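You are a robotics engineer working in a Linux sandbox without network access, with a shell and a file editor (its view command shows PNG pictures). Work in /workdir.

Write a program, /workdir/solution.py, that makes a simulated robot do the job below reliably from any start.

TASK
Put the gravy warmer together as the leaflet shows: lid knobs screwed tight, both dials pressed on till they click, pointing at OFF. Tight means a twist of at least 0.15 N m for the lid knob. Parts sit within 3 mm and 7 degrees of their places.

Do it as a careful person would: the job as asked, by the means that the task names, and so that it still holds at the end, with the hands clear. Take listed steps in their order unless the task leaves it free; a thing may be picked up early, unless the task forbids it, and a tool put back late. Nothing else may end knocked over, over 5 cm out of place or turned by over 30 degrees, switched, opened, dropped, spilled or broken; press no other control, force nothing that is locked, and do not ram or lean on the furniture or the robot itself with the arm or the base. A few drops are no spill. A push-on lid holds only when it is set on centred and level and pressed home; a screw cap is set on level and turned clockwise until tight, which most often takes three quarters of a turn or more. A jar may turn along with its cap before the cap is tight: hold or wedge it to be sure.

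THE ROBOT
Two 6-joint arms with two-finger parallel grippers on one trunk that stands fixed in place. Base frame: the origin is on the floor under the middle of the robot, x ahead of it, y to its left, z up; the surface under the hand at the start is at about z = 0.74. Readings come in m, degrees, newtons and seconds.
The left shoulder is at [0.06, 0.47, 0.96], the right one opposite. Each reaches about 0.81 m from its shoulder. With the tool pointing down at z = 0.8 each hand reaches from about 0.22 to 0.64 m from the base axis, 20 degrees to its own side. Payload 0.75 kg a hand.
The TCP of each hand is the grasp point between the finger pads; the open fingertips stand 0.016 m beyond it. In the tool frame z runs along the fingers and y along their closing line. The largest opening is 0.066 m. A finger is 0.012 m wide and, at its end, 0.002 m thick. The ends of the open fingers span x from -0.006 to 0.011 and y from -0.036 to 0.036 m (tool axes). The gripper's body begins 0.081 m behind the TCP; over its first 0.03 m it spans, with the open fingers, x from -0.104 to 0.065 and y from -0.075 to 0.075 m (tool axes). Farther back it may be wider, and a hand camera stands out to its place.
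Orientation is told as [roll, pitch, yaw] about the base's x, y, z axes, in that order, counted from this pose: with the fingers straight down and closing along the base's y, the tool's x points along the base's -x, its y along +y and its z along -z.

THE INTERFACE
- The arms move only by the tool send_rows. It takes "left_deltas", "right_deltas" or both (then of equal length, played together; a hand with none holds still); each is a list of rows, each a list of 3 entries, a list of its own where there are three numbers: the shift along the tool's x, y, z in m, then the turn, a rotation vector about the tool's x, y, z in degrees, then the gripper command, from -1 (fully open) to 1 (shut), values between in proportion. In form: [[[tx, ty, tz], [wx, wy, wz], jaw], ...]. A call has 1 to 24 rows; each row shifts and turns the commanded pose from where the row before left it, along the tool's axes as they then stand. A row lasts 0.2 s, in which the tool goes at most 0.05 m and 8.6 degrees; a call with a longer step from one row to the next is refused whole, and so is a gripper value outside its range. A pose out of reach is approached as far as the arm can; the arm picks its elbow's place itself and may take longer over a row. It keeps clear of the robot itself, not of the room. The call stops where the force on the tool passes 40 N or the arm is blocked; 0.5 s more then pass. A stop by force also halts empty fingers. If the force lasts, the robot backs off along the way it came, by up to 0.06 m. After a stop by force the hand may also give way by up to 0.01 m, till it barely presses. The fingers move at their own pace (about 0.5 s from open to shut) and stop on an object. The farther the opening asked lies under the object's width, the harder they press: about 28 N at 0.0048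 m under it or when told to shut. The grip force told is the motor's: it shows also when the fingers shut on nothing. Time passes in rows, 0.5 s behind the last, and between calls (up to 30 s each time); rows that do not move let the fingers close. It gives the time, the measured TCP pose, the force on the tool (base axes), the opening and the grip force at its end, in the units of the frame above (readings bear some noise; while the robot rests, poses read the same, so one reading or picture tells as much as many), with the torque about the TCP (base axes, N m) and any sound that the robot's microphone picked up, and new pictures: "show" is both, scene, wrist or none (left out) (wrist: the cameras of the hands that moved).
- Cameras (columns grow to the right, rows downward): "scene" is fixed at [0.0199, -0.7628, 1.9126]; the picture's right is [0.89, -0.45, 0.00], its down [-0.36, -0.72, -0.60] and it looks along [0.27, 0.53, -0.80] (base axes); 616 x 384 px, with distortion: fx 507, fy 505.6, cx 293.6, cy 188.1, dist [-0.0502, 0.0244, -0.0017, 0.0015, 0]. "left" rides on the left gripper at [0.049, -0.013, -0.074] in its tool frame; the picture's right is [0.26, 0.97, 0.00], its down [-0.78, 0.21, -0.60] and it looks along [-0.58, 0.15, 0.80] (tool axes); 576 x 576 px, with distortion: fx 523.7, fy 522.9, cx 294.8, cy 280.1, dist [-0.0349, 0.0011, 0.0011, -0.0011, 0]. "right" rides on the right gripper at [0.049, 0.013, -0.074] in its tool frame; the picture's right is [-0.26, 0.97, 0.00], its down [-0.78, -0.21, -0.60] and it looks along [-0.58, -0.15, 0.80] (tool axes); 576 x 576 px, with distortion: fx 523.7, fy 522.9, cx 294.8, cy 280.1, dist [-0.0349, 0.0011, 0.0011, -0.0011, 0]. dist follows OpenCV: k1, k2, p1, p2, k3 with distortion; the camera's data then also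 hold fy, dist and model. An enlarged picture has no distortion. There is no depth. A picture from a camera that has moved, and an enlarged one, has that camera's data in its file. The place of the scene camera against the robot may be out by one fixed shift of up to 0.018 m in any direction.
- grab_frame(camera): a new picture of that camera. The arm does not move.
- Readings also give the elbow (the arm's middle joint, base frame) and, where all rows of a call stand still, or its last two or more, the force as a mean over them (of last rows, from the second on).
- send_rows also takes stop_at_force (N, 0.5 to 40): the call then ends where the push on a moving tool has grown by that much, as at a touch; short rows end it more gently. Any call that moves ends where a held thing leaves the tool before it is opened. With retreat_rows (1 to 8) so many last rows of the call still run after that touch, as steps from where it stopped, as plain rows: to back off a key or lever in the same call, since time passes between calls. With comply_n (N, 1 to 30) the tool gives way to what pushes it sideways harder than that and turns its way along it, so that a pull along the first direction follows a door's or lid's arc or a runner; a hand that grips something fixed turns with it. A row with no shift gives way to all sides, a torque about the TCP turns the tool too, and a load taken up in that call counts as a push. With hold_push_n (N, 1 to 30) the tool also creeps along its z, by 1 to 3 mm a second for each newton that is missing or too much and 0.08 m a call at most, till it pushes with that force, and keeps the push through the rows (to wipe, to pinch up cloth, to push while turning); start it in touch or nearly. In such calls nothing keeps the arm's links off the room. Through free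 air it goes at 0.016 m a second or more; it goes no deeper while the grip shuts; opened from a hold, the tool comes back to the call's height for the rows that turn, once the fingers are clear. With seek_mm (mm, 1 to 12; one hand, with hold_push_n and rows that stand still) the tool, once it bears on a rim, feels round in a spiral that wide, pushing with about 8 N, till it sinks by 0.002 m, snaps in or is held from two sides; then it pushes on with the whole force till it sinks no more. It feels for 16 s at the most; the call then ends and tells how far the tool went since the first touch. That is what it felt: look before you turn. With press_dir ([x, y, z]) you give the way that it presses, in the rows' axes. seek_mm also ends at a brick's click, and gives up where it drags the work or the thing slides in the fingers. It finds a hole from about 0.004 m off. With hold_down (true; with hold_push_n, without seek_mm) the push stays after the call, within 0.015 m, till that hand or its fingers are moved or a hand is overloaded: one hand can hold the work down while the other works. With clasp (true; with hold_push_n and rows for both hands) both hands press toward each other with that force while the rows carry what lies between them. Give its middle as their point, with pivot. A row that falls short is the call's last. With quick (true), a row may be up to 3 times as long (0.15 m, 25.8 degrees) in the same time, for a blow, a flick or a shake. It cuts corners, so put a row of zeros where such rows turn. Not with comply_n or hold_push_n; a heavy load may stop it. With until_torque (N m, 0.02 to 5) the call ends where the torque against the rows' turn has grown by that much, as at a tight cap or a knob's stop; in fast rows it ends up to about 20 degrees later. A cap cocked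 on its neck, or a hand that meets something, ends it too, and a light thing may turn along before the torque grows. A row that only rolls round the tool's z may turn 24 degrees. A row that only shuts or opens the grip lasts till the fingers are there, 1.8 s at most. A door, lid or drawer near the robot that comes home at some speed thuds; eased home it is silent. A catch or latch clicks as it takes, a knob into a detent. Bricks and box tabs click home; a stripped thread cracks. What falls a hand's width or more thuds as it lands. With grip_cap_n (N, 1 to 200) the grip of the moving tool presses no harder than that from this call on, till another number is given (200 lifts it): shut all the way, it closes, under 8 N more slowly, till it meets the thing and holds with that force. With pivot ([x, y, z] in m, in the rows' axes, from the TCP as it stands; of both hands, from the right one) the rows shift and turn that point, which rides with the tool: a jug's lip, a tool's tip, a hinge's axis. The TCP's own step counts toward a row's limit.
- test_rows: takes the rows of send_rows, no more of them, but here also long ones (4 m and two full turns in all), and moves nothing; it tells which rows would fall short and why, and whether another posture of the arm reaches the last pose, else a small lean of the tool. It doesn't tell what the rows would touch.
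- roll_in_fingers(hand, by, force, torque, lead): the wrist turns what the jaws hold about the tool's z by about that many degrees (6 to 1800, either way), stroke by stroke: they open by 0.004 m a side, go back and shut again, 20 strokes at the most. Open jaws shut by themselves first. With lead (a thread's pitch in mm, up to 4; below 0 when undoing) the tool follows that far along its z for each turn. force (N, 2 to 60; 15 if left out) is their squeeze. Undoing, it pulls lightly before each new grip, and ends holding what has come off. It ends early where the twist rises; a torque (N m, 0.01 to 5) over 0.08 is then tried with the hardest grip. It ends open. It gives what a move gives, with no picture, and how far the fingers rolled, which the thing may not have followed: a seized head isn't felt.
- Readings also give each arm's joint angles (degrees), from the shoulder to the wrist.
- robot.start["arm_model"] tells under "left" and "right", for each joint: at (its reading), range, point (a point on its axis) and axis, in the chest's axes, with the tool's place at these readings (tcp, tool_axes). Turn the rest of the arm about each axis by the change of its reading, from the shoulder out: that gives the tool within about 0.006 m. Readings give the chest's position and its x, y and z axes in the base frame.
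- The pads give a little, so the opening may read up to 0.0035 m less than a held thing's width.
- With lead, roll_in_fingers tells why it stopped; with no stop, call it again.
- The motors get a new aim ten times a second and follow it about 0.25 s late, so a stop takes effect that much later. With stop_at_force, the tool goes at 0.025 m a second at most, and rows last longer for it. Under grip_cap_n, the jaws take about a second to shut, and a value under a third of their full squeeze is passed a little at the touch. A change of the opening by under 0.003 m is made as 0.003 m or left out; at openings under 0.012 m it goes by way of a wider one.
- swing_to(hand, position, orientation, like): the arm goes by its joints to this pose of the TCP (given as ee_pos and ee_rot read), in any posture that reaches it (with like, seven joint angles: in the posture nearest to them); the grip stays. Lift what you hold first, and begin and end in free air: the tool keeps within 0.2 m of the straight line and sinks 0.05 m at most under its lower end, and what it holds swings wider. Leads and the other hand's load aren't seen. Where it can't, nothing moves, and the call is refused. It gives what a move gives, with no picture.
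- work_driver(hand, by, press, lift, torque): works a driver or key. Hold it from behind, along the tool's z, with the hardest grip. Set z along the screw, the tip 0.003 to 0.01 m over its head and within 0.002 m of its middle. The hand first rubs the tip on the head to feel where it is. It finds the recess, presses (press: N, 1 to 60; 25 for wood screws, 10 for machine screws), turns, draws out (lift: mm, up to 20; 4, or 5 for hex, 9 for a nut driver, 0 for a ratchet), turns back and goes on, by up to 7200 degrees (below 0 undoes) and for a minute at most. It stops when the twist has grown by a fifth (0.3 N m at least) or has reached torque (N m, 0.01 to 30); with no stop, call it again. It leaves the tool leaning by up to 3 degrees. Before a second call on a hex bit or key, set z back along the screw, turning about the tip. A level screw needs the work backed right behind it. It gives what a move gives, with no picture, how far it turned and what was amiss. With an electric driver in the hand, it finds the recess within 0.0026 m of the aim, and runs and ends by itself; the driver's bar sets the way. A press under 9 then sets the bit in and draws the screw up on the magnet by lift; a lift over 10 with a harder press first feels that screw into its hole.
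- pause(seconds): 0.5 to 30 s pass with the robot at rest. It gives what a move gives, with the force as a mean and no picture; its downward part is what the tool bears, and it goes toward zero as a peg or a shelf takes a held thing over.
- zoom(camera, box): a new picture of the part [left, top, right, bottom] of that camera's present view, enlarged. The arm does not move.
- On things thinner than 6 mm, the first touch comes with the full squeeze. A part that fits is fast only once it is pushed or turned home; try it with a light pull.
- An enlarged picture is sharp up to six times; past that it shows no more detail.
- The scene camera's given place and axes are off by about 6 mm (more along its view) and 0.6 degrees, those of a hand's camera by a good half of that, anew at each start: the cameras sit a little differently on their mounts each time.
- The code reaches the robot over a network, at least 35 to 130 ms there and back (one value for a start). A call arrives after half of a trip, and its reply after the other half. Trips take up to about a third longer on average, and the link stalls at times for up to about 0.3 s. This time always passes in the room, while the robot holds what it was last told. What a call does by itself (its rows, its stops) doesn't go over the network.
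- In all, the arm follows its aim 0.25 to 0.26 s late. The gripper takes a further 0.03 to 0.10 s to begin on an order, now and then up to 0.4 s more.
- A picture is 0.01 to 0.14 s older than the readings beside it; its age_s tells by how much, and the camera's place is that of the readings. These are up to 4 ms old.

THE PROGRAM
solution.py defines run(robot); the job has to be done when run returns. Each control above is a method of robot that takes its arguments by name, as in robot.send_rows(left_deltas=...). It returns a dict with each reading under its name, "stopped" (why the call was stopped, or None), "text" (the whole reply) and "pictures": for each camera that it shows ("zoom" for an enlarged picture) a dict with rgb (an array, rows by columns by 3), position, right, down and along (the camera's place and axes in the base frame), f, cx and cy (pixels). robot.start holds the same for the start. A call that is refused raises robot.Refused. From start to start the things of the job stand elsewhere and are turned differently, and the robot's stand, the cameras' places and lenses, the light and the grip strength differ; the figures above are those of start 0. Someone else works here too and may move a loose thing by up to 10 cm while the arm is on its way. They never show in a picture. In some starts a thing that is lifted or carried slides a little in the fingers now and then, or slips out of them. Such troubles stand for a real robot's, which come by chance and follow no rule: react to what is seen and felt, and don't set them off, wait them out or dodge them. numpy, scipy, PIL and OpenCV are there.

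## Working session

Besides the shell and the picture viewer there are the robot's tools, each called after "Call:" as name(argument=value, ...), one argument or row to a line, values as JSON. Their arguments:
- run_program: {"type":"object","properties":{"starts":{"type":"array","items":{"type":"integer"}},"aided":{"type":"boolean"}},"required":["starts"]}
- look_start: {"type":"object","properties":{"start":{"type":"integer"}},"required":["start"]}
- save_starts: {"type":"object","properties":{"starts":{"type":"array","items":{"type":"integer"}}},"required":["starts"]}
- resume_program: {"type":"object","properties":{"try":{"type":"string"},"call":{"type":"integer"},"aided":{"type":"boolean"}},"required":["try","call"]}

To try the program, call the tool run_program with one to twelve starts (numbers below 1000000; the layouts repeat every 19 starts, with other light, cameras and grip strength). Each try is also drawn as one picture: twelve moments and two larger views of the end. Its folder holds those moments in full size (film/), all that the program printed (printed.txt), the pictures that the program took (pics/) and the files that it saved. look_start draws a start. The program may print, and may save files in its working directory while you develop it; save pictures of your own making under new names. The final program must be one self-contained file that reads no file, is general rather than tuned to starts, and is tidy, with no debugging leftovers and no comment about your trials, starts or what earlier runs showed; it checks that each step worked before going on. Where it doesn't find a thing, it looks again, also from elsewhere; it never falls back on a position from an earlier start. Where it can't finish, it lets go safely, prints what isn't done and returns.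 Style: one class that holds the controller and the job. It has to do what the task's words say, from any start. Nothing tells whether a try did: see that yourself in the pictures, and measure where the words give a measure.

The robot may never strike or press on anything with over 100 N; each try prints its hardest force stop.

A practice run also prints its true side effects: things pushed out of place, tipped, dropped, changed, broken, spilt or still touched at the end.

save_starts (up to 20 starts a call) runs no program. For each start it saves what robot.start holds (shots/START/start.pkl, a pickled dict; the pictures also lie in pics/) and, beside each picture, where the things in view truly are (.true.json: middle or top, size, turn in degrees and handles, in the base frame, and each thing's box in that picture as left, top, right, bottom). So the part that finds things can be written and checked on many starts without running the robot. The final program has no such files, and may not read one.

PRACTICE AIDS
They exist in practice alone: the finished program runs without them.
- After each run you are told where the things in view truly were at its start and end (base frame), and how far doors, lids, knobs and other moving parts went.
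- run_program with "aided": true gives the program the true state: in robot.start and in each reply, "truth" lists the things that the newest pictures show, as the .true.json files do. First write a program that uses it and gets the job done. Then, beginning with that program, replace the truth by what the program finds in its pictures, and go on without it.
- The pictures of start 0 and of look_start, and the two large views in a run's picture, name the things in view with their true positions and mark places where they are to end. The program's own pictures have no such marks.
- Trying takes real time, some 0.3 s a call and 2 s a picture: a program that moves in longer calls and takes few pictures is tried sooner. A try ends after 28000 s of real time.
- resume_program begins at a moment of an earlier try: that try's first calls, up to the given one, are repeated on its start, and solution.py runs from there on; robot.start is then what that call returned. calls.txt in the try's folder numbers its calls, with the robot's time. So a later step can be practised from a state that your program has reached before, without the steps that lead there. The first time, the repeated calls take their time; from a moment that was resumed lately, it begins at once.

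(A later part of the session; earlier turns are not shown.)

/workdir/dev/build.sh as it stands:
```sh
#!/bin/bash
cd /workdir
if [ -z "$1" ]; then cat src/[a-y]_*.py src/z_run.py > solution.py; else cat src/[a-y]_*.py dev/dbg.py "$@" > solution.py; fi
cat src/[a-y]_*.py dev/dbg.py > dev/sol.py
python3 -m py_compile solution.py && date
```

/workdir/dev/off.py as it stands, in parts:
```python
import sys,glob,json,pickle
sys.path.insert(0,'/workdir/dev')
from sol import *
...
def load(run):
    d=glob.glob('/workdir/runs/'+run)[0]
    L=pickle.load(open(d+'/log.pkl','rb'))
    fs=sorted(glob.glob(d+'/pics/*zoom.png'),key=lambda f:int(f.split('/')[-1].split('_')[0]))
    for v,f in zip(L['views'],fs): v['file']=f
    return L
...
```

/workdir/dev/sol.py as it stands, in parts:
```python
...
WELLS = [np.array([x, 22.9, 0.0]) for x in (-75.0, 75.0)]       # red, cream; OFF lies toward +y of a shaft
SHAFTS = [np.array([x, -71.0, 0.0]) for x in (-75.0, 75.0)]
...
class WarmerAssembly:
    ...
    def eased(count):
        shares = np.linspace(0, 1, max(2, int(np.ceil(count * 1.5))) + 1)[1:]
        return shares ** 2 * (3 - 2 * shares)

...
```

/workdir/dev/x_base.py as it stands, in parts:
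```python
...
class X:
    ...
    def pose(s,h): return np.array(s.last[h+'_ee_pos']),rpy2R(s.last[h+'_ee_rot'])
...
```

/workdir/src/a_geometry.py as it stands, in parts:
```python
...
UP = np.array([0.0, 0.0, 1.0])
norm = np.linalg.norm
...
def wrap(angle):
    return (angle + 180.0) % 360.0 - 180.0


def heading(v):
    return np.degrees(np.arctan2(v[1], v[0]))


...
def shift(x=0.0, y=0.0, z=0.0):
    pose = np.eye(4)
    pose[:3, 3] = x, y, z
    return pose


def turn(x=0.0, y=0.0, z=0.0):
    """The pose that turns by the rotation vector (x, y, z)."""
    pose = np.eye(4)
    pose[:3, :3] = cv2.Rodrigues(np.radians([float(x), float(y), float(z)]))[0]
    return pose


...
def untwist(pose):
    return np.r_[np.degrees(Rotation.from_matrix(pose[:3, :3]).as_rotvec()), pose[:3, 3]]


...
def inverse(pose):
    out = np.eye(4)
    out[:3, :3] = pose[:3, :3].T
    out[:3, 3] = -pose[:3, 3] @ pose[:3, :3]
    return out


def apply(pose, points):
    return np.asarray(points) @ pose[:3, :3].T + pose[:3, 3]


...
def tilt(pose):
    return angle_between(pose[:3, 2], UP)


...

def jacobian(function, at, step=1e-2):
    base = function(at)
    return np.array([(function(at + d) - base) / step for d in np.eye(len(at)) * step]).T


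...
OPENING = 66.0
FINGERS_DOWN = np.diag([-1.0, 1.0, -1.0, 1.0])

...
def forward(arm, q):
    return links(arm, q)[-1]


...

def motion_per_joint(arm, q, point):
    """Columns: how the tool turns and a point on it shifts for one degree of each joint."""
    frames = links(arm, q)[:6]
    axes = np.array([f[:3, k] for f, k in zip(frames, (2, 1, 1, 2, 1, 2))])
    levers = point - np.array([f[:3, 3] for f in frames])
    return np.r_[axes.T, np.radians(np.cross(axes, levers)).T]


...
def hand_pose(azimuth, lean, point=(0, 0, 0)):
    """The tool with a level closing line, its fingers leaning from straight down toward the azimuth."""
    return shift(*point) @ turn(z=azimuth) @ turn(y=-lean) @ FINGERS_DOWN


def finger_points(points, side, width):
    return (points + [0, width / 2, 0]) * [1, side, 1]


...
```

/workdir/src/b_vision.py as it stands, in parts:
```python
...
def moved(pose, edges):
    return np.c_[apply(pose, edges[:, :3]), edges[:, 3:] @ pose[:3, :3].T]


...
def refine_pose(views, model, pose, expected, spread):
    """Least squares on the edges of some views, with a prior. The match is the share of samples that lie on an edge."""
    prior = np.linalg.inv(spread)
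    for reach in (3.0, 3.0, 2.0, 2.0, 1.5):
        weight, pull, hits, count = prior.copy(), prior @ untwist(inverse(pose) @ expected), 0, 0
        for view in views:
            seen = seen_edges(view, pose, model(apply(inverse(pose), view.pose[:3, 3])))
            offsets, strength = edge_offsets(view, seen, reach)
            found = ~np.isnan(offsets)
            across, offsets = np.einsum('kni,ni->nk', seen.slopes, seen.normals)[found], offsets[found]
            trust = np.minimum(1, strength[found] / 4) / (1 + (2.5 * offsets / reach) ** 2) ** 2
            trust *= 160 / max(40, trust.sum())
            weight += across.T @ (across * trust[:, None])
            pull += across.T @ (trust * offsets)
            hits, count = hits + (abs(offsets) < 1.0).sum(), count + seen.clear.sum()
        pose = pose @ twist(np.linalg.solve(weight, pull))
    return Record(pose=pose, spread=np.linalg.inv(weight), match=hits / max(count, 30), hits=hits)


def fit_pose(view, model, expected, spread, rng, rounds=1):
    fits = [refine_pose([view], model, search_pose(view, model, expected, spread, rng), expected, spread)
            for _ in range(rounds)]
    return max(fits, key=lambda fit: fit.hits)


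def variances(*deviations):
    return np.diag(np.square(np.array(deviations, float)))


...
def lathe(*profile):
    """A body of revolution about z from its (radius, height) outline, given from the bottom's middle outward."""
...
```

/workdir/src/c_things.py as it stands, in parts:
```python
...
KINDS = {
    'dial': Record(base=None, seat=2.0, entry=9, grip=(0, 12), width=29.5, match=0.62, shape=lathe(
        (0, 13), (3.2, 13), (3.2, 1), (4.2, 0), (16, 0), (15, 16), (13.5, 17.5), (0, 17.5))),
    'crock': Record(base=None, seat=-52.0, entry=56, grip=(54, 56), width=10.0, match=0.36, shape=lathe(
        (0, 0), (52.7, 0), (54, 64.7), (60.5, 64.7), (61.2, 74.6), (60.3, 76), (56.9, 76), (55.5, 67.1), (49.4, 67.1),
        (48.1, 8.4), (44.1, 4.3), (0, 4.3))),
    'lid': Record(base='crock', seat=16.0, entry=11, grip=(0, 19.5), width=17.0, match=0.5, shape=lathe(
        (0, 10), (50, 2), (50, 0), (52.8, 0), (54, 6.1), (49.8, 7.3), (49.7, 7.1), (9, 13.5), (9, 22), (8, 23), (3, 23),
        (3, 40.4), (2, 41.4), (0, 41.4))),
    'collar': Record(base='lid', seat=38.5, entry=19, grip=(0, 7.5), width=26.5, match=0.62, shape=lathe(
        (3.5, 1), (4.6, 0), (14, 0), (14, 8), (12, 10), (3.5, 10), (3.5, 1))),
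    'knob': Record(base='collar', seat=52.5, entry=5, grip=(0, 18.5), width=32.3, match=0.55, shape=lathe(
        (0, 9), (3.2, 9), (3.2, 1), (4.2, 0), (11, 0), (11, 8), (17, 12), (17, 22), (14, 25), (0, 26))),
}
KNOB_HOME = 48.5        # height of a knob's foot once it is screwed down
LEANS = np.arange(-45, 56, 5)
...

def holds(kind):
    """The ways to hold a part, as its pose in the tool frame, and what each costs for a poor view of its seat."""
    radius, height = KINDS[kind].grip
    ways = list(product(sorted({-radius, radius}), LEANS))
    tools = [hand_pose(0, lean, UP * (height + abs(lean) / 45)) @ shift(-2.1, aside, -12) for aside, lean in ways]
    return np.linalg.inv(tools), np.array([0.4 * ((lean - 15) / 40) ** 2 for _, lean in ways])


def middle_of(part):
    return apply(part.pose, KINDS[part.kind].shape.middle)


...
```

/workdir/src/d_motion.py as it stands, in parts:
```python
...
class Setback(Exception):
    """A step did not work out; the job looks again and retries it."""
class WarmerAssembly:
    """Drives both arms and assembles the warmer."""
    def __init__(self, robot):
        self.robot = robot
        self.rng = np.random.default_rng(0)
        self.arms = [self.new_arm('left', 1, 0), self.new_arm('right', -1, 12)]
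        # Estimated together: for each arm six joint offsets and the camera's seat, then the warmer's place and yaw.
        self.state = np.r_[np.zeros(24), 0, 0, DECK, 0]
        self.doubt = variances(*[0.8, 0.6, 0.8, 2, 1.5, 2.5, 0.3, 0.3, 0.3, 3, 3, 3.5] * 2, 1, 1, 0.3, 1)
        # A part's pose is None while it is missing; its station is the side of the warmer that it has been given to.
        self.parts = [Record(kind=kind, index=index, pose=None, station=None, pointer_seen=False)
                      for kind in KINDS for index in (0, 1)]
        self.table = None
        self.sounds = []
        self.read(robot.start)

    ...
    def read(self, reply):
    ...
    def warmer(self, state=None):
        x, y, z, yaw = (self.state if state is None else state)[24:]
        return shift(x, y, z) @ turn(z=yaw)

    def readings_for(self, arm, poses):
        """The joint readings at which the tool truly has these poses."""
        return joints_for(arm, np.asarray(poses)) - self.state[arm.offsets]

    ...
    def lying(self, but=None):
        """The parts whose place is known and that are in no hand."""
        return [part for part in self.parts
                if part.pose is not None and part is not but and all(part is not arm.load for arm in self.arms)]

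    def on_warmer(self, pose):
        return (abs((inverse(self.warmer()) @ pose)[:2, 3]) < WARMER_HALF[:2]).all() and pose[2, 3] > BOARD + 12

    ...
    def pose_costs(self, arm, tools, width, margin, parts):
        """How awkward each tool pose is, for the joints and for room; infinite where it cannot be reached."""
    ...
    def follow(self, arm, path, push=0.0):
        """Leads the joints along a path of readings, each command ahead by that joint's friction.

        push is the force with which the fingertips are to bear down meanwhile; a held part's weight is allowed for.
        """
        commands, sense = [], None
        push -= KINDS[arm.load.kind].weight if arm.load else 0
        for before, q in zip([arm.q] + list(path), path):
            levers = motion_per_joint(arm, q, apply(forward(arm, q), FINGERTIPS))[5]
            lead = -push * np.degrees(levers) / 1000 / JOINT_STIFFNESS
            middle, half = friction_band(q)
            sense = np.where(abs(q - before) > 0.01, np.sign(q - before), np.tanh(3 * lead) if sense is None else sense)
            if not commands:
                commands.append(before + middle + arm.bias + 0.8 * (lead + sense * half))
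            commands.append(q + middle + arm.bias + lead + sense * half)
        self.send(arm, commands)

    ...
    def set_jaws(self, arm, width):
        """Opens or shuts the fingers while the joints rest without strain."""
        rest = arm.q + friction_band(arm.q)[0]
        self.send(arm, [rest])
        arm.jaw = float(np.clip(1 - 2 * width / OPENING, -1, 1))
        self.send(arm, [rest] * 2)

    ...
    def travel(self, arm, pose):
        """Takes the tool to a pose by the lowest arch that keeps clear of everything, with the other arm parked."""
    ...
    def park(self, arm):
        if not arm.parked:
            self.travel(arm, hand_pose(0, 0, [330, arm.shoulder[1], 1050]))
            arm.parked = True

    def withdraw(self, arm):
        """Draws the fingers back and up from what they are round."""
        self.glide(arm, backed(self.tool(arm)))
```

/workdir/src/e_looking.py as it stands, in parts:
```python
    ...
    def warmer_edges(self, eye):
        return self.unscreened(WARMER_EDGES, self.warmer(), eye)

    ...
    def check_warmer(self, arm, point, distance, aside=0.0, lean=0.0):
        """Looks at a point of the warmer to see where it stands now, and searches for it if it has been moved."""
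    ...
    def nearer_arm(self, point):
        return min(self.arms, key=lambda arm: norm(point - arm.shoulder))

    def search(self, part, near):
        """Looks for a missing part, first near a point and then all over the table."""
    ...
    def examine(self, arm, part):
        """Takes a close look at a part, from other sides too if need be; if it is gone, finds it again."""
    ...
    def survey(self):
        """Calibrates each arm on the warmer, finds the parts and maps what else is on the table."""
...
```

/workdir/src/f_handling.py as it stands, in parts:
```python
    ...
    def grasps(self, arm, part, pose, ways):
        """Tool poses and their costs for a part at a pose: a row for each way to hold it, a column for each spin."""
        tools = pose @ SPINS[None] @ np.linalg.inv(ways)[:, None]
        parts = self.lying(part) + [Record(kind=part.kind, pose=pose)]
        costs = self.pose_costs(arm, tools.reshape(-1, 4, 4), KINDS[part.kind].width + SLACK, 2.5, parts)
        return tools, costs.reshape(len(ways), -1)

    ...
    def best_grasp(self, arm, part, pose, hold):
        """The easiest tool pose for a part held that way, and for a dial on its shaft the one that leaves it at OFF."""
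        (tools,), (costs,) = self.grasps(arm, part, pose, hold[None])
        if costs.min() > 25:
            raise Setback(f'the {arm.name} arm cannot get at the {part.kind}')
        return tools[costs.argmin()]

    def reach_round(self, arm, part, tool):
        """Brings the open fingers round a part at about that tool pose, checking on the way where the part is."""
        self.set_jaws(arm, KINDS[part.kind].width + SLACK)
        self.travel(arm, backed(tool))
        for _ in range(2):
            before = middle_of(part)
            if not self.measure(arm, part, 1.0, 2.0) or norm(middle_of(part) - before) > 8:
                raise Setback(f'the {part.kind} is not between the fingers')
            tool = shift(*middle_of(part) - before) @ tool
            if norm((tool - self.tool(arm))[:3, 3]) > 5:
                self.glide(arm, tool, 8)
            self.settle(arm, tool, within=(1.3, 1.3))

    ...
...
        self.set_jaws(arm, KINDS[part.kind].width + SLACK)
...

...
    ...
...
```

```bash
        self.reach_round(arm, part, self.best_grasp(arm, part, part.pose, hold))
        self.close_on(arm, part)
        arm.load, arm.hold = part, inverse(self.tool(arm)) @ part.pose
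        self.glide(arm, shift(z=KINDS[part.kind].entry + 18) @ self.tool(arm), 7)
        if part.kind == 'crock':
            grip = shift(*apply(self.tool(arm), FINGERTIPS - 12 * UP))
            hinge = unit(np.cross(UP, middle_of(part) - grip[:3, 3]))
            part.pose = grip @ turn(*hinge * CROCK_SAG) @ inverse(grip) @ part.pose
            arm.hold = inverse(self.tool(arm)) @ part.pose
            self.measure(arm, part, 6.0, 3.0, 3.0)
        self.measure_load(arm)

    def base_offset(self, arm, goal):
        """How far the thing under a goal shows off its known place, as seen past the held part."""
        if not self.on_warmer(goal):
            return np.zeros(3)
        view = self.look(arm, goal[:3, 3], 45 + KINDS[arm.load.kind].shape.radius)
        base = self.fitted(KINDS[arm.load.kind].base, arm.load.station)
        if base and norm((base.pose - goal)[:2, 3]) < 10:
            fit = self.fit_part(view, base.kind, base.pose, variances(0.3, 0.3, 0.01, 1.5, 1.5, 1.2), base, rounds=2)
            return (fit.pose - base.pose)[:3, 3] if fit.good else None
        under = (inverse(self.warmer()) @ goal)[:3, 3] * [1, 1, 0]
        fit = fit_pose(view, lambda eye: moved(shift(*-under), self.warmer_edges(eye + under)),
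                       self.warmer() @ shift(*under), variances(0.3, 0.3, 0.3, 1.5, 1.5, 1.2), self.rng, 2)
        return fit.pose[:3, 3] - apply(self.warmer(), under) if fit.match > 0.55 else None

    def place(self, arm, goal):
        """Sets the held part down at a goal, steering by sight, and lets go once it is down."""
        part = arm.load
        kind = KINDS[part.kind]
        entry = kind.entry if self.on_warmer(goal) else 4
        goal = self.best_grasp(arm, part, goal, arm.hold) @ arm.hold

        def above(height):
            return shift(z=height) @ goal @ inverse(arm.hold)

        self.travel(arm, above(entry + 40))
        known = goal
        for nudge in ((0, 0), (0, 0), (1.5, 0), (-0.8, 1.3), (-0.8, -1.3)):
            self.measure_load(arm)
            self.glide(arm, above(entry + 17), 8)
            offset = self.base_offset(arm, known)
            goal = shift(*nudge) @ shift(*np.zeros(3) if offset is None else offset) @ known
            self.glide(arm, above(entry + 5), 5)
            self.measure_load(arm)
            self.settle(arm, above(entry + 4), arm.hold[:3, 3], (0.7, 2.0))
            self.glide(arm, above(max(0, entry - 7)), 3)
            if (part.pose - goal)[2, 3] < max(2.0, entry - 3.5):
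                self.glide(arm, above(-0.5), 6)
                self.measure_load(arm)
                if (part.pose - goal)[2, 3] < 2.5:
                    return
            self.glide(arm, above(entry + 30), 7)
        raise Setback(f'the {part.kind} does not go down')

    def let_go(self, arm):
        part, arm.load = arm.load, None
        self.set_jaws(arm, KINDS[part.kind].width + SLACK)
        self.withdraw(arm)
        self.set_jaws(arm, OPENING)

    def bring(self, part):
        """Takes a part to its seat, in as many legs as that needs. Returns the arm, which still holds it there."""
        for _ in range(5):
            _, arm, hold, stop = self.route(part, self.seat(part.kind, part.station))
            final = norm(stop - self.seat(part.kind, part.station)) < 1
            if self.on_warmer(stop):
                stop = inverse(self.warmer()) @ stop
                self.inspect(arm, int(stop[0, 3] > 0), self.fitted(KINDS[part.kind].base, part.station) if final else None)
                stop = self.seat(part.kind, part.station) if final else self.warmer() @ stop
            before = middle_of(part)
            self.examine(arm, part)
            if norm(middle_of(part) - before) < 15:
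                self.pick(arm, part, hold)
                self.place(arm, stop)
                if final:
                    return arm
                self.let_go(arm)
                self.examine(arm, part)
        raise Setback(f'the {part.kind} did not get to its seat')

    def recover(self):
        """After a setback: sets down what a hand still holds, and draws the hands clear."""
        for arm in self.arms:
            if arm.load and arm.width < KINDS[arm.load.kind].width - 6:
                arm.load.pose[2, 3] = BOARD
                arm.load = None
            if arm.load:
                stops = [shift(*spot) for spot in self.free_spots(arm.load)]
                self.place(arm, min(stops, key=lambda stop: self.grasps(arm, arm.load, stop, arm.hold[None])[1].min()))
                self.let_go(arm)
            elif not arm.parked:
                self.set_jaws(arm, min(OPENING, max(40, arm.width + 10)))
                self.withdraw(arm)
                self.set_jaws(arm, OPENING)

E
```

```text
(no output)
```

```bash
cd /workdir && cat > src/g_job.py <<'E'
    # ------------------------------------------------------------ turning and pressing

    def stance(self, part):
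        """The arm and the hold that turn a standing part farthest in one stroke, and the spins between which they can."""
        ways, choices = holds(part.kind)[0], []
        for arm in self.arms:
            costs = self.grasps(arm, part, shift(*part.pose[:3, 3]), ways)[1]
            for count in range(3, 32):
                worst = ndimage.maximum_filter1d(costs, count, mode='wrap', origin=-(count // 2))
                way, low = np.unravel_index(worst.argmin(), worst.shape)
                stance = Record(arm=arm, hold=ways[way], low=10.0 * low, high=10.0 * (low + count - 1))
                choices.append((worst.min() + 30 / (count - 1), stance))
        cost, stance = min(choices, key=lambda choice: choice[0])
        if cost > 35:
            raise Setback(f'no arm can turn the {part.kind}')
        return stance

    @staticmethod
    def spun(part, stance, spin):
        return shift(*part.pose[:3, 3]) @ turn(z=spin) @ inverse(stance.hold)

    def orbit(self, part, stance, start, end, push=0.0):
        """Swings the hand about a part's axis from one spin to another; returns the twist that it then feels."""
        arm, rows = stance.arm, abs(end - start) / (4.5 if stance.arm.jaw > 0.9 else 7.0)
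        tools = [self.spun(part, stance, start + (end - start) * share) for share in np.r_[0, eased(rows)]]
        self.follow(arm, self.readings_for(arm, tools), push)
        return arm.torque[2] + np.cross((self.tool(arm) - part.pose)[:3, 3] / 1000, arm.force)[2]

    def regrip(self, part, stance, spin):
        """Centres the open fingers on a part and shuts them."""
        if not self.measure(stance.arm, part, 1.5, 2.0):
            raise Setback(f'the {part.kind} is not between the fingers')
        self.settle(stance.arm, self.spun(part, stance, spin))
        self.close_on(stance.arm, part)

    def off_error(self, pose):
        """How far a dial at this pose has to turn to point at OFF."""
        return wrap(self.state[27] - heading(pose[:3, 0]))

    def point_at_off(self, dial):
        stance = self.stance(dial)
        arm, middle = stance.arm, (stance.low + stance.high) / 2
        self.reach_round(arm, dial, self.spun(dial, stance, middle))
        spin = middle
        for _ in range(10):
            if abs(self.off_error(dial.pose)) < 2.0:
                break
            half = np.clip(self.off_error(dial.pose) / 2, stance.low - middle, stance.high - middle)
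            self.orbit(dial, stance, spin, middle - half)
            self.regrip(dial, stance, middle - half)
            spin = middle + half
            self.orbit(dial, stance, middle - half, spin)
            dial.pose = dial.pose @ turn(z=2 * half)
            self.set_jaws(arm, KINDS['dial'].width + SLACK)
            self.measure(arm, dial, 1.5, 2.0)
        self.withdraw(arm)
        self.set_jaws(arm, OPENING)
        return arm

    def press_home(self, dial):
        """Presses on a dial with the fingertips, harder and harder until it clicks."""
        ways = np.array(list(product(range(0, 360, 15), LEANS)))
        tips = FINGERTIPS + np.outer(np.sign(ways[:, 1]), [5, 0, 0])
        top = apply(dial.pose, UP * KINDS['dial'].shape.height)
        tools = np.array([hand_pose(*way, top) @ shift(*-tip) for way, tip in zip(ways, tips)])
        costs = np.array([self.pose_costs(arm, tools, 12.0, 5.0, self.lying(dial)) for arm in self.arms])
        which, way = np.unravel_index((costs + (ways[:, 1] / 30) ** 2).argmin(), costs.shape)
        arm, tool = self.arms[which], tools[way]
        self.reach_over(arm, dial, tool)
        tool = shift(*apply(dial.pose, UP * KINDS['dial'].shape.height) - top) @ tool
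        self.set_jaws(arm, 12.0)
        self.glide(arm, shift(z=14) @ tool)
        self.glide(arm, shift(z=5) @ tool, 5)
        self.settle(arm, shift(z=4) @ tool)
        self.glide(arm, shift(z=-1) @ tool, 3)
        self.sounds = []
        for push in (8, 14, 19, 24, 28, 32, 35):
            self.follow(arm, [arm.q] * 3, push)
            dial.fast = any('snap' in sound or 'click' in sound for sound in self.sounds)
            if dial.fast or norm(arm.force) > 35:
                break
        self.set_jaws(arm, 12.0)
        self.glide(arm, shift(z=15) @ tool, 8)
        self.withdraw(arm)
        self.set_jaws(arm, OPENING)
        if not dial.fast:
            raise Setback('the dial did not click')
        return arm

    def set_dial(self, dial):
        """Turns a dial that is on its shaft to OFF and presses it home."""
        if abs(self.off_error(dial.pose)) > 2.5:
            self.verify(self.point_at_off(dial), dial)
        if abs(self.off_error(dial.pose)) < 4 and not dial.fast:
            self.verify(self.press_home(dial), dial)
        if abs(self.off_error(dial.pose)) >= 4:
            raise Setback('the dial does not point at OFF')

    def start_thread(self, arm):
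        """Turns the knob that has just been set on its stud as far as the present grip allows."""
        knob = arm.load
        axis = Record(pose=shift(*knob.pose[:3, 3]))
        stance = Record(arm=arm, hold=inverse(self.tool(arm)) @ axis.pose)
        costs = self.grasps(arm, knob, axis.pose, stance.hold[None])[1][0]
        steps = np.cumprod(costs[:-13:-1] < costs[0] + 3).sum()
        self.orbit(axis, stance, 0, -10 * steps, push=5.0)

    def screw_down(self, knob):
        """Turns a knob clockwise, stroke by stroke, until it is down and has held against three firm twists.

        The hand bears down meanwhile, which keeps the lid from turning along until the twist is well past tight.
        """
        stance = self.stance(knob)
        arm, sweep = stance.arm, stance.high - stance.low
        spins = np.linspace(stance.high, stance.low, int(sweep / 85) + 2)
        self.reach_round(arm, knob, self.spun(knob, stance, stance.low + 20))
        idle = self.orbit(knob, stance, stance.low + 20, stance.low)
        spin, firm, since_down = stance.low, 0, 0.0
        for _ in range(int(2900 / sweep) + 3):
            self.orbit(knob, stance, spin, stance.high)
            self.regrip(knob, stance, stance.high)
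            down = knob.pose[2, 3] - self.state[26] < KNOB_HOME + 1.3
            for start, spin in zip(spins, spins[1:]):
                since_down += down * (start - spin)
                push = 6 + 4 * down + 2 * firm + min(6, max(0, since_down - 600) / 50)
                firm = firm + 1 if self.orbit(knob, stance, start, spin, push) - idle > TIGHT else 0
                if firm == 3:
                    break
            self.set_jaws(arm, KINDS['knob'].width + 20)
            if firm == 3:
                knob.fast = True
                self.centre(knob, stance, spin)
                return arm
        raise Setback('the knob does not get tight')

    def centre(self, knob, stance, spin):
        """Slides a lid by its knob back over the middle of the well, from which the strokes may have pushed it."""
        arm, middle = stance.arm, (stance.low + stance.high) / 2
        self.orbit(knob, stance, spin, middle)
        self.regrip(knob, stance, middle)
        self.measure(arm, knob, 1.5, 2.0)
        miss = apply(self.warmer(), WELLS[knob.station]) - knob.pose[:3, 3]
        if norm(miss[:2]) < 5:
            self.settle(arm, shift(*miss[:2]) @ self.tool(arm))
        self.set_jaws(arm, OPENING)
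        self.withdraw(arm)

    # ------------------------------------------------------------ the job

    def fitted(self, kind, station):
        return next((part for part in self.parts if part.kind == kind and part.station == station), None)

    def seat(self, kind, station):
        """The pose in which a part belongs: over its shaft, in its well, in its crock or on its lid's stud."""
        seat = self.warmer() @ shift(*(SHAFTS if kind == 'dial' else WELLS)[station] + UP * KINDS[kind].seat)
        guide = KINDS[kind].base and self.fitted('crock' if kind == 'lid' else 'lid', station)
        if guide:
            seat[:2, 3] = apply(guide.pose, UP * (seat - guide.pose)[2, 3])[:2]
        return seat

    def seated(self, part):
        if part.pose is None:
            return False
        x, y, z = (part.pose - self.seat(part.kind, part.station))[:3, 3]
        if part.kind == 'knob':
            z = z + KINDS['knob'].seat - KNOB_HOME if part.fast else np.clip(0, z - 1, z + 4)
        return np.hypot(x, y) < 2.7 and abs(z) < 2.3 + (part.kind == 'dial') and tilt(part.pose) < 4.5

    def inspect(self, arm, station, part):
        """Sees where the warmer stands now and then, if one is given, how a part and those under it sit."""
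        self.doubt[24:, 24:] += variances(1.5, 1.5, 0.05, 0.5)
        dial = part is not None and part.kind == 'dial'
        for aside, lean in ((0, 0), (40, 15), (-40, 15), (0, -20)):
            self.check_warmer(arm, SHAFTS[station] if dial else (SHAFTS[station] + 2 * WELLS[station]) / 3 + 30 * UP,
                              220 if dial else 270, aside, lean)
            stack, under = [], part
            while under:
                stack, under = [under] + stack, self.fitted(KINDS[under.kind].base, station)
            seen = [self.measure(arm, p, 2.0, 2.0) or self.measure(arm, p, 9.0, 6.0, 6.0) for p in stack]
            if all(seen) and (not dial or part.pointer_seen):
                return
        for unseen in (p for p, shown in zip(stack, seen) if not shown):
            self.examine(arm, unseen)

    def verify(self, arm, part):
        self.inspect(arm, part.station, part)
        if not self.seated(part):
            part.fast = False
            raise Setback(f'the {part.kind} does not sit right')

    def install(self, part):
        """Puts one part in its place and makes it fast; tells whether that worked out."""
        for attempt in range(7):
            try:
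                if attempt:
                    self.recover()
                arm = self.nearer_arm(self.seat(part.kind, part.station)[:3, 3])
                if not self.seated(part):
                    arm = self.bring(part)
                    if part.kind == 'knob':
                        self.start_thread(arm)
                    self.let_go(arm)
                self.verify(arm, part)
                if part.kind == 'dial':
                    self.set_dial(part)
                if part.kind == 'knob':
                    self.verify(self.screw_down(part), part)
                return
            except Setback as setback:
                print(f'{part.kind} on the {SIDES[part.station]} side: {setback}')
        raise Setback(f'the {part.kind} on the {SIDES[part.station]} side could not be fitted')

    def allot(self, kind):
        """Gives the two parts of a kind their stations, the easier way round; returns them, the harder one first."""
        parts = [part for part in self.parts if part.kind == kind]
        for part in parts:
            if part.pose is None:
                self.search(part, self.warmer()[:3, 3])
        orders = [(0, 1)] if kind == 'crock' else [(0, 1), (1, 0)]
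        costs = np.array([[self.route(part, self.seat(kind, station))[0] for part, station in zip(parts, order)]
                          for order in orders])
        best = np.minimum(costs, 99).sum(1).argmin()
        for part, station in zip(parts, orders[best]):
            part.station = station
        return parts if costs[best, 0] > costs[best, 1] else parts[::-1]

    def unfinished(self):
        """What is not as the leaflet shows it."""
        for kind, station in product(KINDS, (0, 1)):
            part = self.fitted(kind, station)
            if not (part and self.seated(part)):
                yield f'the {kind} on the {SIDES[station]} side is not in its place'
            elif kind in ('dial', 'knob') and not part.fast:
                yield f'the {kind} on the {SIDES[station]} side is loose'
            elif kind == 'dial' and abs(self.off_error(part.pose)) > 6:
                yield f'the dial on the {SIDES[station]} side does not point at OFF'

    def run(self):
        try:
            self.survey()
            for kind in KINDS:
                for part in self.allot(kind):
                    self.install(part)
        except Setback as setback:
            print(f'Stopped: {setback}.')
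        for step in [self.recover] + [lambda arm=arm: self.park(arm) for arm in self.arms]:
            try:
                step()
            except Setback as setback:
                print(f'While drawing back: {setback}.')
        print('\n'.join(f'Not done: {what}.' for what in self.unfinished()) or 'The gravy warmer is put together.')
E
cat > src/z_run.py <<'E'


def run(robot):
    WarmerAssembly(robot).run()
E
python3 - <<'E'
def sub(f,*pairs):
    s=open(f).read()
    for a,b in zip(pairs[::2],pairs[1::2]):
        assert s.count(a)==1,(f,a,s.count(a)); s=s.replace(a,b)
    open(f,'w').write(s)
open('/workdir/dev/ed.py','w').write('''def sub(f,*pairs):
    f='/workdir/src/'+[x for x in __import__('os').listdir('/workdir/src') if x.startswith(f+'_')][0] if len(f)==1 else f
    s=open(f).read()
    for a,b in zip(pairs[::2],pairs[1::2]):
        assert s.count(a)==1,(f,a,s.count(a)); s=s.replace(a,b)
    open(f,'w').write(s)
def redef(f,name,text):
    import re
    f='/workdir/src/'+[x for x in __import__('os').listdir('/workdir/src') if x.startswith(f+'_')][0]
    s=open(f).read(); m=re.search(r'^( *)def %s\\('%name,s,re.M); n=len(m.group(1))
    e=re.compile(r'\\n\\n+(?= {0,%d}\\S)|\\n*\\Z'%n).search(s,m.start())
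    open(f,'w').write(s[:m.start()]+text.strip('\\n')+s[e.start():] if text else s[:m.start()]+s[e.end():])
''')
import sys; sys.path.insert(0,'/workdir/dev')
from ed import *
sub('a',"def jacobian(",'''def eased(rows):
    """Shares of a way that start and end gently, with steps no longer than one part in so many rows."""
    shares = np.linspace(0, 1, max(2, int(np.ceil(rows * 1.5))) + 1)[1:]
    return shares ** 2 * (3 - 2 * shares)


def jacobian(''',"def motion_per_joint",'''def rows_between(arm, start, end):
    """How many rows it takes at least to move all joints evenly from some angles to others."""
    poses = [forward(arm, q) for q in np.linspace(start, end, 6)]
    steps = np.array([untwist(inverse(a) @ b) for a, b in zip(poses, poses[1:])])
    return max(norm(steps[:, :3], axis=1).sum() / 7.5, norm(steps[:, 3:], axis=1).sum() / 42, abs(end - start).max() / 9)


def motion_per_joint''',"FINGERS_DOWN = ","FINGERTIPS = np.array([2.1, 0.0, 16.1])\nFINGERS_DOWN = ")
sub('b',"match=hits / max(count, 30), hits=hits)","match=hits / max(count, 30), hits=hits, count=count)")
sub('c',"shift(-2.1, aside, -12)","shift(-2.1 * bool(lean), aside, -12)\n            ",
"match=0.62, shape=lathe(\n        (0, 13)","weight=0, match=0.62, shape=lathe(\n        (0, 13)",
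"match=0.36,","weight=3, match=0.36,","match=0.5,","weight=1, match=0.5,","width=26.5,","width=26.5, weight=0,","match=0.55,","weight=0, match=0.55,",
"KNOB_HOME = 48.5 ","TIGHT = 0.17            # N m beyond the arm's own friction\nCROCK_SAG = 13.0        # how far a crock tips when it is lifted by its wall\nREGRASP = 5.0           # the cost of setting a part down on its way\nKNOB_HOME = 48.5 ",
"\n\ndef holds(",'''
# Where the hands look from, as azimuth, radius, lean and height.
WARMER_LOOKOUTS = ((-46, 380, 3, 1130), (-60, 380, 0, 1120), (-30, 400, 5, 1120), (-53, 300, 5, 1150), (-38, 330, 0, 1150))
TABLE_LOOKOUTS = ((-50, 200, -20, 1100), (-30, 280, -10, 1140), (-26, 440, 0, 1140), (-2, 400, -10, 1100),
                  (6, 240, -20, 1100))


def holds(''')
sub('d',"pointer_seen=False)","pointer_seen=False, fast=False)",
'''        commands, sense = [], None
        push -=''','''        commands, sense, start = [], None, path[0] if push else arm.q
        push -=''',"zip([arm.q] + list(path), path)","zip([start] + list(path), path)")
sub('a',"def finger_points",'''def backed(tool):
    """The pose from which the hand closes in on a grasp, and to which it draws back."""
    return shift(z=18) @ tool @ shift(z=-38)


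def finger_points''')
redef('f','reach_round','''
    def track(self, arm, part, tool):
        """Looks at a part that is just ahead of the fingers, and shifts a tool pose by as much as the part is off."""
        before = middle_of(part)
        if not self.measure(arm, part, 1.0, 2.0) or norm(middle_of(part) - before) > 8:
            raise Setback(f'the {part.kind} is not at the fingers')
        return shift(*middle_of(part) - before) @ tool

    def reach_round(self, arm, part, tool):
        """Brings the open fingers round a part at about that tool pose, checking on the way where the part is."""
        self.set_jaws(arm, KINDS[part.kind].width + SLACK)
        self.travel(arm, backed(tool))
        tool = self.track(arm, part, tool)
        self.glide(arm, tool, 8)
        self.settle(arm, self.track(arm, part, tool), within=(1.3, 1.3))
''')
sub('g','''        self.reach_over(arm, dial, tool)
        tool = shift(*apply(dial.pose, UP * KINDS['dial'].shape.height) - top) @ tool
''','''        self.travel(arm, backed(tool))
        tool = self.track(arm, dial, tool)
''','''        if not self.measure(stance.arm, part, 1.5, 2.0):
            raise Setback(f'the {part.kind} is not between the fingers')
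        self.settle(stance.arm, self.spun(part, stance, spin))
''','''        self.settle(stance.arm, self.track(stance.arm, part, self.spun(part, stance, spin)))
''')
sub('f','''        return tools[costs.argmin()]
''','''        if part.kind == 'dial' and arm.load:
            costs = costs + [min(1.2, abs(self.off_error(tool @ hold)) / 80) for tool in tools]
        return tools[costs.argmin()]
''','''            offset = self.base_offset(arm, known)
            goal = shift(*nudge) @ shift(*np.zeros(3) if offset is None else offset) @ known
''','''            goal = shift(*nudge) @ shift(*self.base_offset(arm, known)) @ known
''')
redef('f','base_offset','''
    def base_offset(self, arm, goal):
        """How far the thing under a goal is off its known place, as far as it shows past the held part."""
        kind = KINDS[arm.load.kind]
        if not self.on_warmer(goal):
            return np.zeros(3)
        view = self.look(arm, goal[:3, 3], 45 + kind.shape.radius)
        base = self.fitted(kind.base, arm.load.station)
        if base and norm((base.pose - goal)[:2, 3]) < 10:
            known = base.pose
            fit = self.fit_part(view, base.kind, known, variances(0.3, 0.3, 0.01, 1.5, 1.5, 1.2), base, rounds=2)
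        else:
            under = (inverse(self.warmer()) @ goal)[:3, 3] * [1, 1, 0]
            known = self.warmer() @ shift(*under)
            fit = fit_pose(view, lambda eye: moved(shift(*-under), self.warmer_edges(eye + under)), known,
                           variances(0.3, 0.3, 0.3, 1.5, 1.5, 1.2), self.rng, rounds=2)
        if fit.count > 80 and fit.match < 0.3:
            raise Setback(f'the seat of the {arm.load.kind} is not where it was')
        return (fit.pose - known)[:3, 3] * (fit.match > 0.5 and fit.hits > 40)
''')
E
cat > dev/dbg.py <<'E'


import pickle, time, builtins, traceback
np.set_printoptions(precision=1, suppress=True, linewidth=200)
def print(*a, **k):
    if __name__ == 'sol': return builtins.print(*a, **k)
    builtins.print(*[str(x)[:110] for x in a], **k); log('!!', *a)
def log(*a):
    if __name__ == 'sol': return builtins.print(*a)
    with open('log.txt', 'a') as f: builtins.print(*a, file=f)
class Spy:
    def __init__(s, robot):
        s.r = robot; s.start = robot.start; s.Refused = robot.Refused; s.n = 0; s.truth = robot.start.get('truth'); s.log = []; s.t = 0
    def __getattr__(s, name):
        def call(**kw):
            r = getattr(s.r, name)(**kw); s.n += 1; s.t = r.get('time', s.t)
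            if r.get('truth') and name == 'zoom': s.truth = r['truth']
            s.log.append(dict(n=s.n, call=name, **{k: v for k, v in r.items() if k not in ('pictures', 'text') and (k != 'truth' or name == 'zoom')}))
            if r.get('heard'): log('   #%d HEARD' % s.n, r['heard'])
            if r.get('stopped'): log('   #%d STOPPED' % s.n, r['stopped'])
            return r
        return call
class Dev(WarmerAssembly):
    def __init__(s, robot):
        s.views = []; s.stack = []; s.snaps = []
        super().__init__(Spy(robot))
    def say(s, *a): log('%d' % s.robot.n + ' ' * len(s.stack), *a)
    def look(s, arm, *a, **k):
        v = super().look(arm, *a, **k); v.n = s.robot.n
        v.d = dict(n=v.n, arm=arm.name, q=v.q, pose=v.pose, tool=s.tool(arm), focal=v.focal, centre=v.centre, width=v.width, state=s.state.copy(), cmd=arm.command, tag='/'.join(s.stack[-2:]), fits=[], parts=[dict(vars(p)) for p in s.parts])
        s.views.append(v.d)
        return v
    def true(s, kind, near):
        c = [t for t in s.robot.truth or [] if t['name'].endswith(kind)]
        t = min(c, key=lambda t: norm(np.array(t['centre']) * 1000 - near)) if c else None
        return t if t and norm(np.array(t['centre']) * 1000 - near) < 70 else None
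    def fit_part(s, view, kind, pose, *a, **k):
        f = super().fit_part(view, kind, pose, *a, **k); s.last = f
        if s.stack[-1:] != ['identify']: view.d['fits'].append((kind, f.pose, f.match, f.hits, pose))
        return f
    def identify(s, view, kinds, spot, *a):
        s.stack.append('identify'); f = super().identify(view, kinds, spot, *a); s.stack.pop()
        s.say('identify', spot, f and (f.kind, '%.2f' % f.match, f.pose[:3, 3], round(tilt(f.pose))))
        if f: view.d['fits'].append((f.kind, f.pose, f.match, f.hits, f.pose))
        return f
    def measure(s, arm, part, *a):
        b = part.pose; m = middle_of(part); ok = super().measure(arm, part, *a); t = s.true(part.kind, m)
        s.say('m', part.kind, '%.2f/%d' % (s.last.match, s.last.count), '' if ok else 'FAIL', 'd', middle_of(part) - m, 'tilt %.1f' % tilt(part.pose),
              *(('w', (inverse(s.warmer()) @ part.pose)[:3, 3]) if s.on_warmer(part.pose) else (part.pose[:3, 3],)), 'off %.1f %s' % (s.off_error(part.pose), part.pointer_seen) if part.kind == 'dial' else '',
              *(('T', np.array(t['centre']) * 1000 - middle_of(part), t['tilt'], t['yaw']) if t else ()))
        return ok
    def learn(s, predict, slack, view, model, *a, **k):
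        b = s.state; ok = super().learn(predict, slack, view, model, *a, **k)
        s.say('learn', ok, (s.state - b)[24:])
        return ok
    def settle(s, arm, pose, point=FINGERTIPS, *a, **k):
        n = s.robot.n; b = apply(s.tool(arm), point) - apply(pose, point); r = super().settle(arm, pose, point, *a, **k)
        s.say('settle', s.robot.n - n, b, apply(s.tool(arm), point) - apply(pose, point)); return r
    def glide(s, arm, pose, *a, **k):
        super().glide(arm, pose, *a, **k)
        if s.stack[-1] in ('place', 'press_home'): s.say('glide', apply(s.tool(arm), FINGERTIPS) - apply(pose, FINGERTIPS), 'F', arm.force)
    def follow(s, arm, path, push=0.0):
        super().follow(arm, path, push)
        if push and s.stack[-1] == 'press_home': s.say('push', push, (inverse(s.warmer()) @ s.tool(arm) @ shift(*FINGERTIPS))[:3, 3], 'F', arm.force)
    def orbit(s, part, stance, start, end, push=0.0):
        r = super().orbit(part, stance, start, end, push); arm = stance.arm
        if push or end < start or arm.jaw > .9: s.say('orbit %d..%d push %.0f twist %.2f' % (start, end, push, r), apply(s.tool(arm), FINGERTIPS) - apply(s.spun(part, stance, end), FINGERTIPS), 'F', arm.force, 'w %.1f' % arm.width)
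        return r
    def base_offset(s, *a):
        s.stack.append('base'); r = super().base_offset(*a); s.stack.pop(); s.say('base', r); return r
    def route(s, part, seat):
        t = time.time(); r = super().route(part, seat)
        s.say('route', part.kind, part.index, 'cost %.1f' % r[0], r[1].name, 'lean %d' % round(np.degrees(np.arcsin(inverse(r[2])[0, 2]))), 'direct' if r[3] is seat else ('via', r[3][:3, 3], round(tilt(r[3]))), '%.1fs' % (time.time() - t)); return r
    def stance(s, part):
        r = super().stance(part); s.say('stance', r.arm.name, 'lean %d' % round(np.degrees(np.arcsin(inverse(r.hold)[0, 2]))), r.low, r.high); return r
    def close_on(s, arm, part):
        try: super().close_on(arm, part)
        finally: s.say('closed %.1f' % arm.width)
    def snap(s):
        s.snaps.append((s.robot.n, pickle.dumps({k: v for k, v in vars(s).items() if k not in ('robot', 'views', 'snaps', 'table', 'last', 'stack')})))
    def save(s):
        pickle.dump(dict(views=s.views, log=s.robot.log, snaps=s.snaps, table=s.table, state=s.state, arms=s.arms, parts=s.parts, truth0=s.robot.start.get('truth')), open('log.pkl', 'wb'))
def _wrap(name):
    def f(s, *a, **k):
        if name == 'install': s.snap(); s.save()
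        s.say('>', name, *[getattr(x, 'name', None) or getattr(x, 'kind', '') + str(getattr(x, 'station', '')) for x in a if isinstance(x, Record)], 't=%d' % s.robot.t)
        s.stack.append(name); n = len(s.stack)
        try: return getattr(WarmerAssembly, name)(s, *a, **k)
        finally: del s.stack[n - 1:]
    setattr(Dev, name, f)
for _n in 'survey notice search examine inspect install pick place recover point_at_off press_home screw_down start_thread centre find_warmer'.split(): _wrap(_n)
def resumed(robot, path, n):
    L = pickle.load(open(path, 'rb')); s = Dev.__new__(Dev)
    s.views = []; s.stack = []; s.snaps = []; s.robot = Spy(robot); s.table = L['table']; s.robot.n = n
    vars(s).update(pickle.loads(dict(L['snaps'])[n])); s.read(robot.start)
    return s
E
cat > dev/main.py <<'E'
def run(robot):
    j = Dev(robot)
    try: j.run()
    except Exception: log(traceback.format_exc()); raise
    finally: j.save(); log('END', j.robot.n, j.robot.t)
E
dev/build.sh dev/main.py
```

```text
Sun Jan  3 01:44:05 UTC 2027
```

```bash
cd /workdir && ls && wc -l src/* dev/*.py
```

```text
__pycache__
dev
pics
runs
shots
solution.py
src
src_old
start0
v
   209 src/a_geometry.py
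   251 src/b_vision.py
   167 src/c_things.py
   249 src/d_motion.py
   248 src/e_looking.py
   198 src/f_handling.py
   249 src/g_job.py
     4 src/z_run.py
    17 dev/a1.py
    57 dev/a2.py
    14 dev/a3.py
    46 dev/a4.py
    18 dev/a5.py
    60 dev/a6.py
    19 dev/a7.py
    22 dev/a8.py
     8 dev/a9.py
    96 dev/dbg.py
    12 dev/ed.py
    27 dev/k1.py
    20 dev/lay.py
     5 dev/main.py
    14 dev/mont.py
    30 dev/off.py
    11 dev/p1.py
    20 dev/p2.py
    33 dev/p3.py
    21 dev/p4.py
    22 dev/p5.py
    19 dev/p6.py
    11 dev/p7.py
    20 dev/p8.py
    15 dev/plot.py
    14 dev/show.py
  1667 dev/sol.py
    23 dev/t1.py
    34 dev/t2.py
     6 dev/t3.py
    17 dev/t4.py
    44 dev/t5.py
    38 dev/t6.py
    14 dev/t7.py
    16 dev/t8.py
    28 dev/v_base.py
    22 dev/x1.py
    33 dev/x2.py
    20 dev/x3.py
    25 dev/x4.py
    77 dev/x_base.py
    31 dev/y1.py
    36 dev/y2.py
    47 dev/y3.py
    18 dev/y4.py
    19 dev/y5.py
    33 dev/y6.py
   156 dev/ycal.py
  4630 total
```

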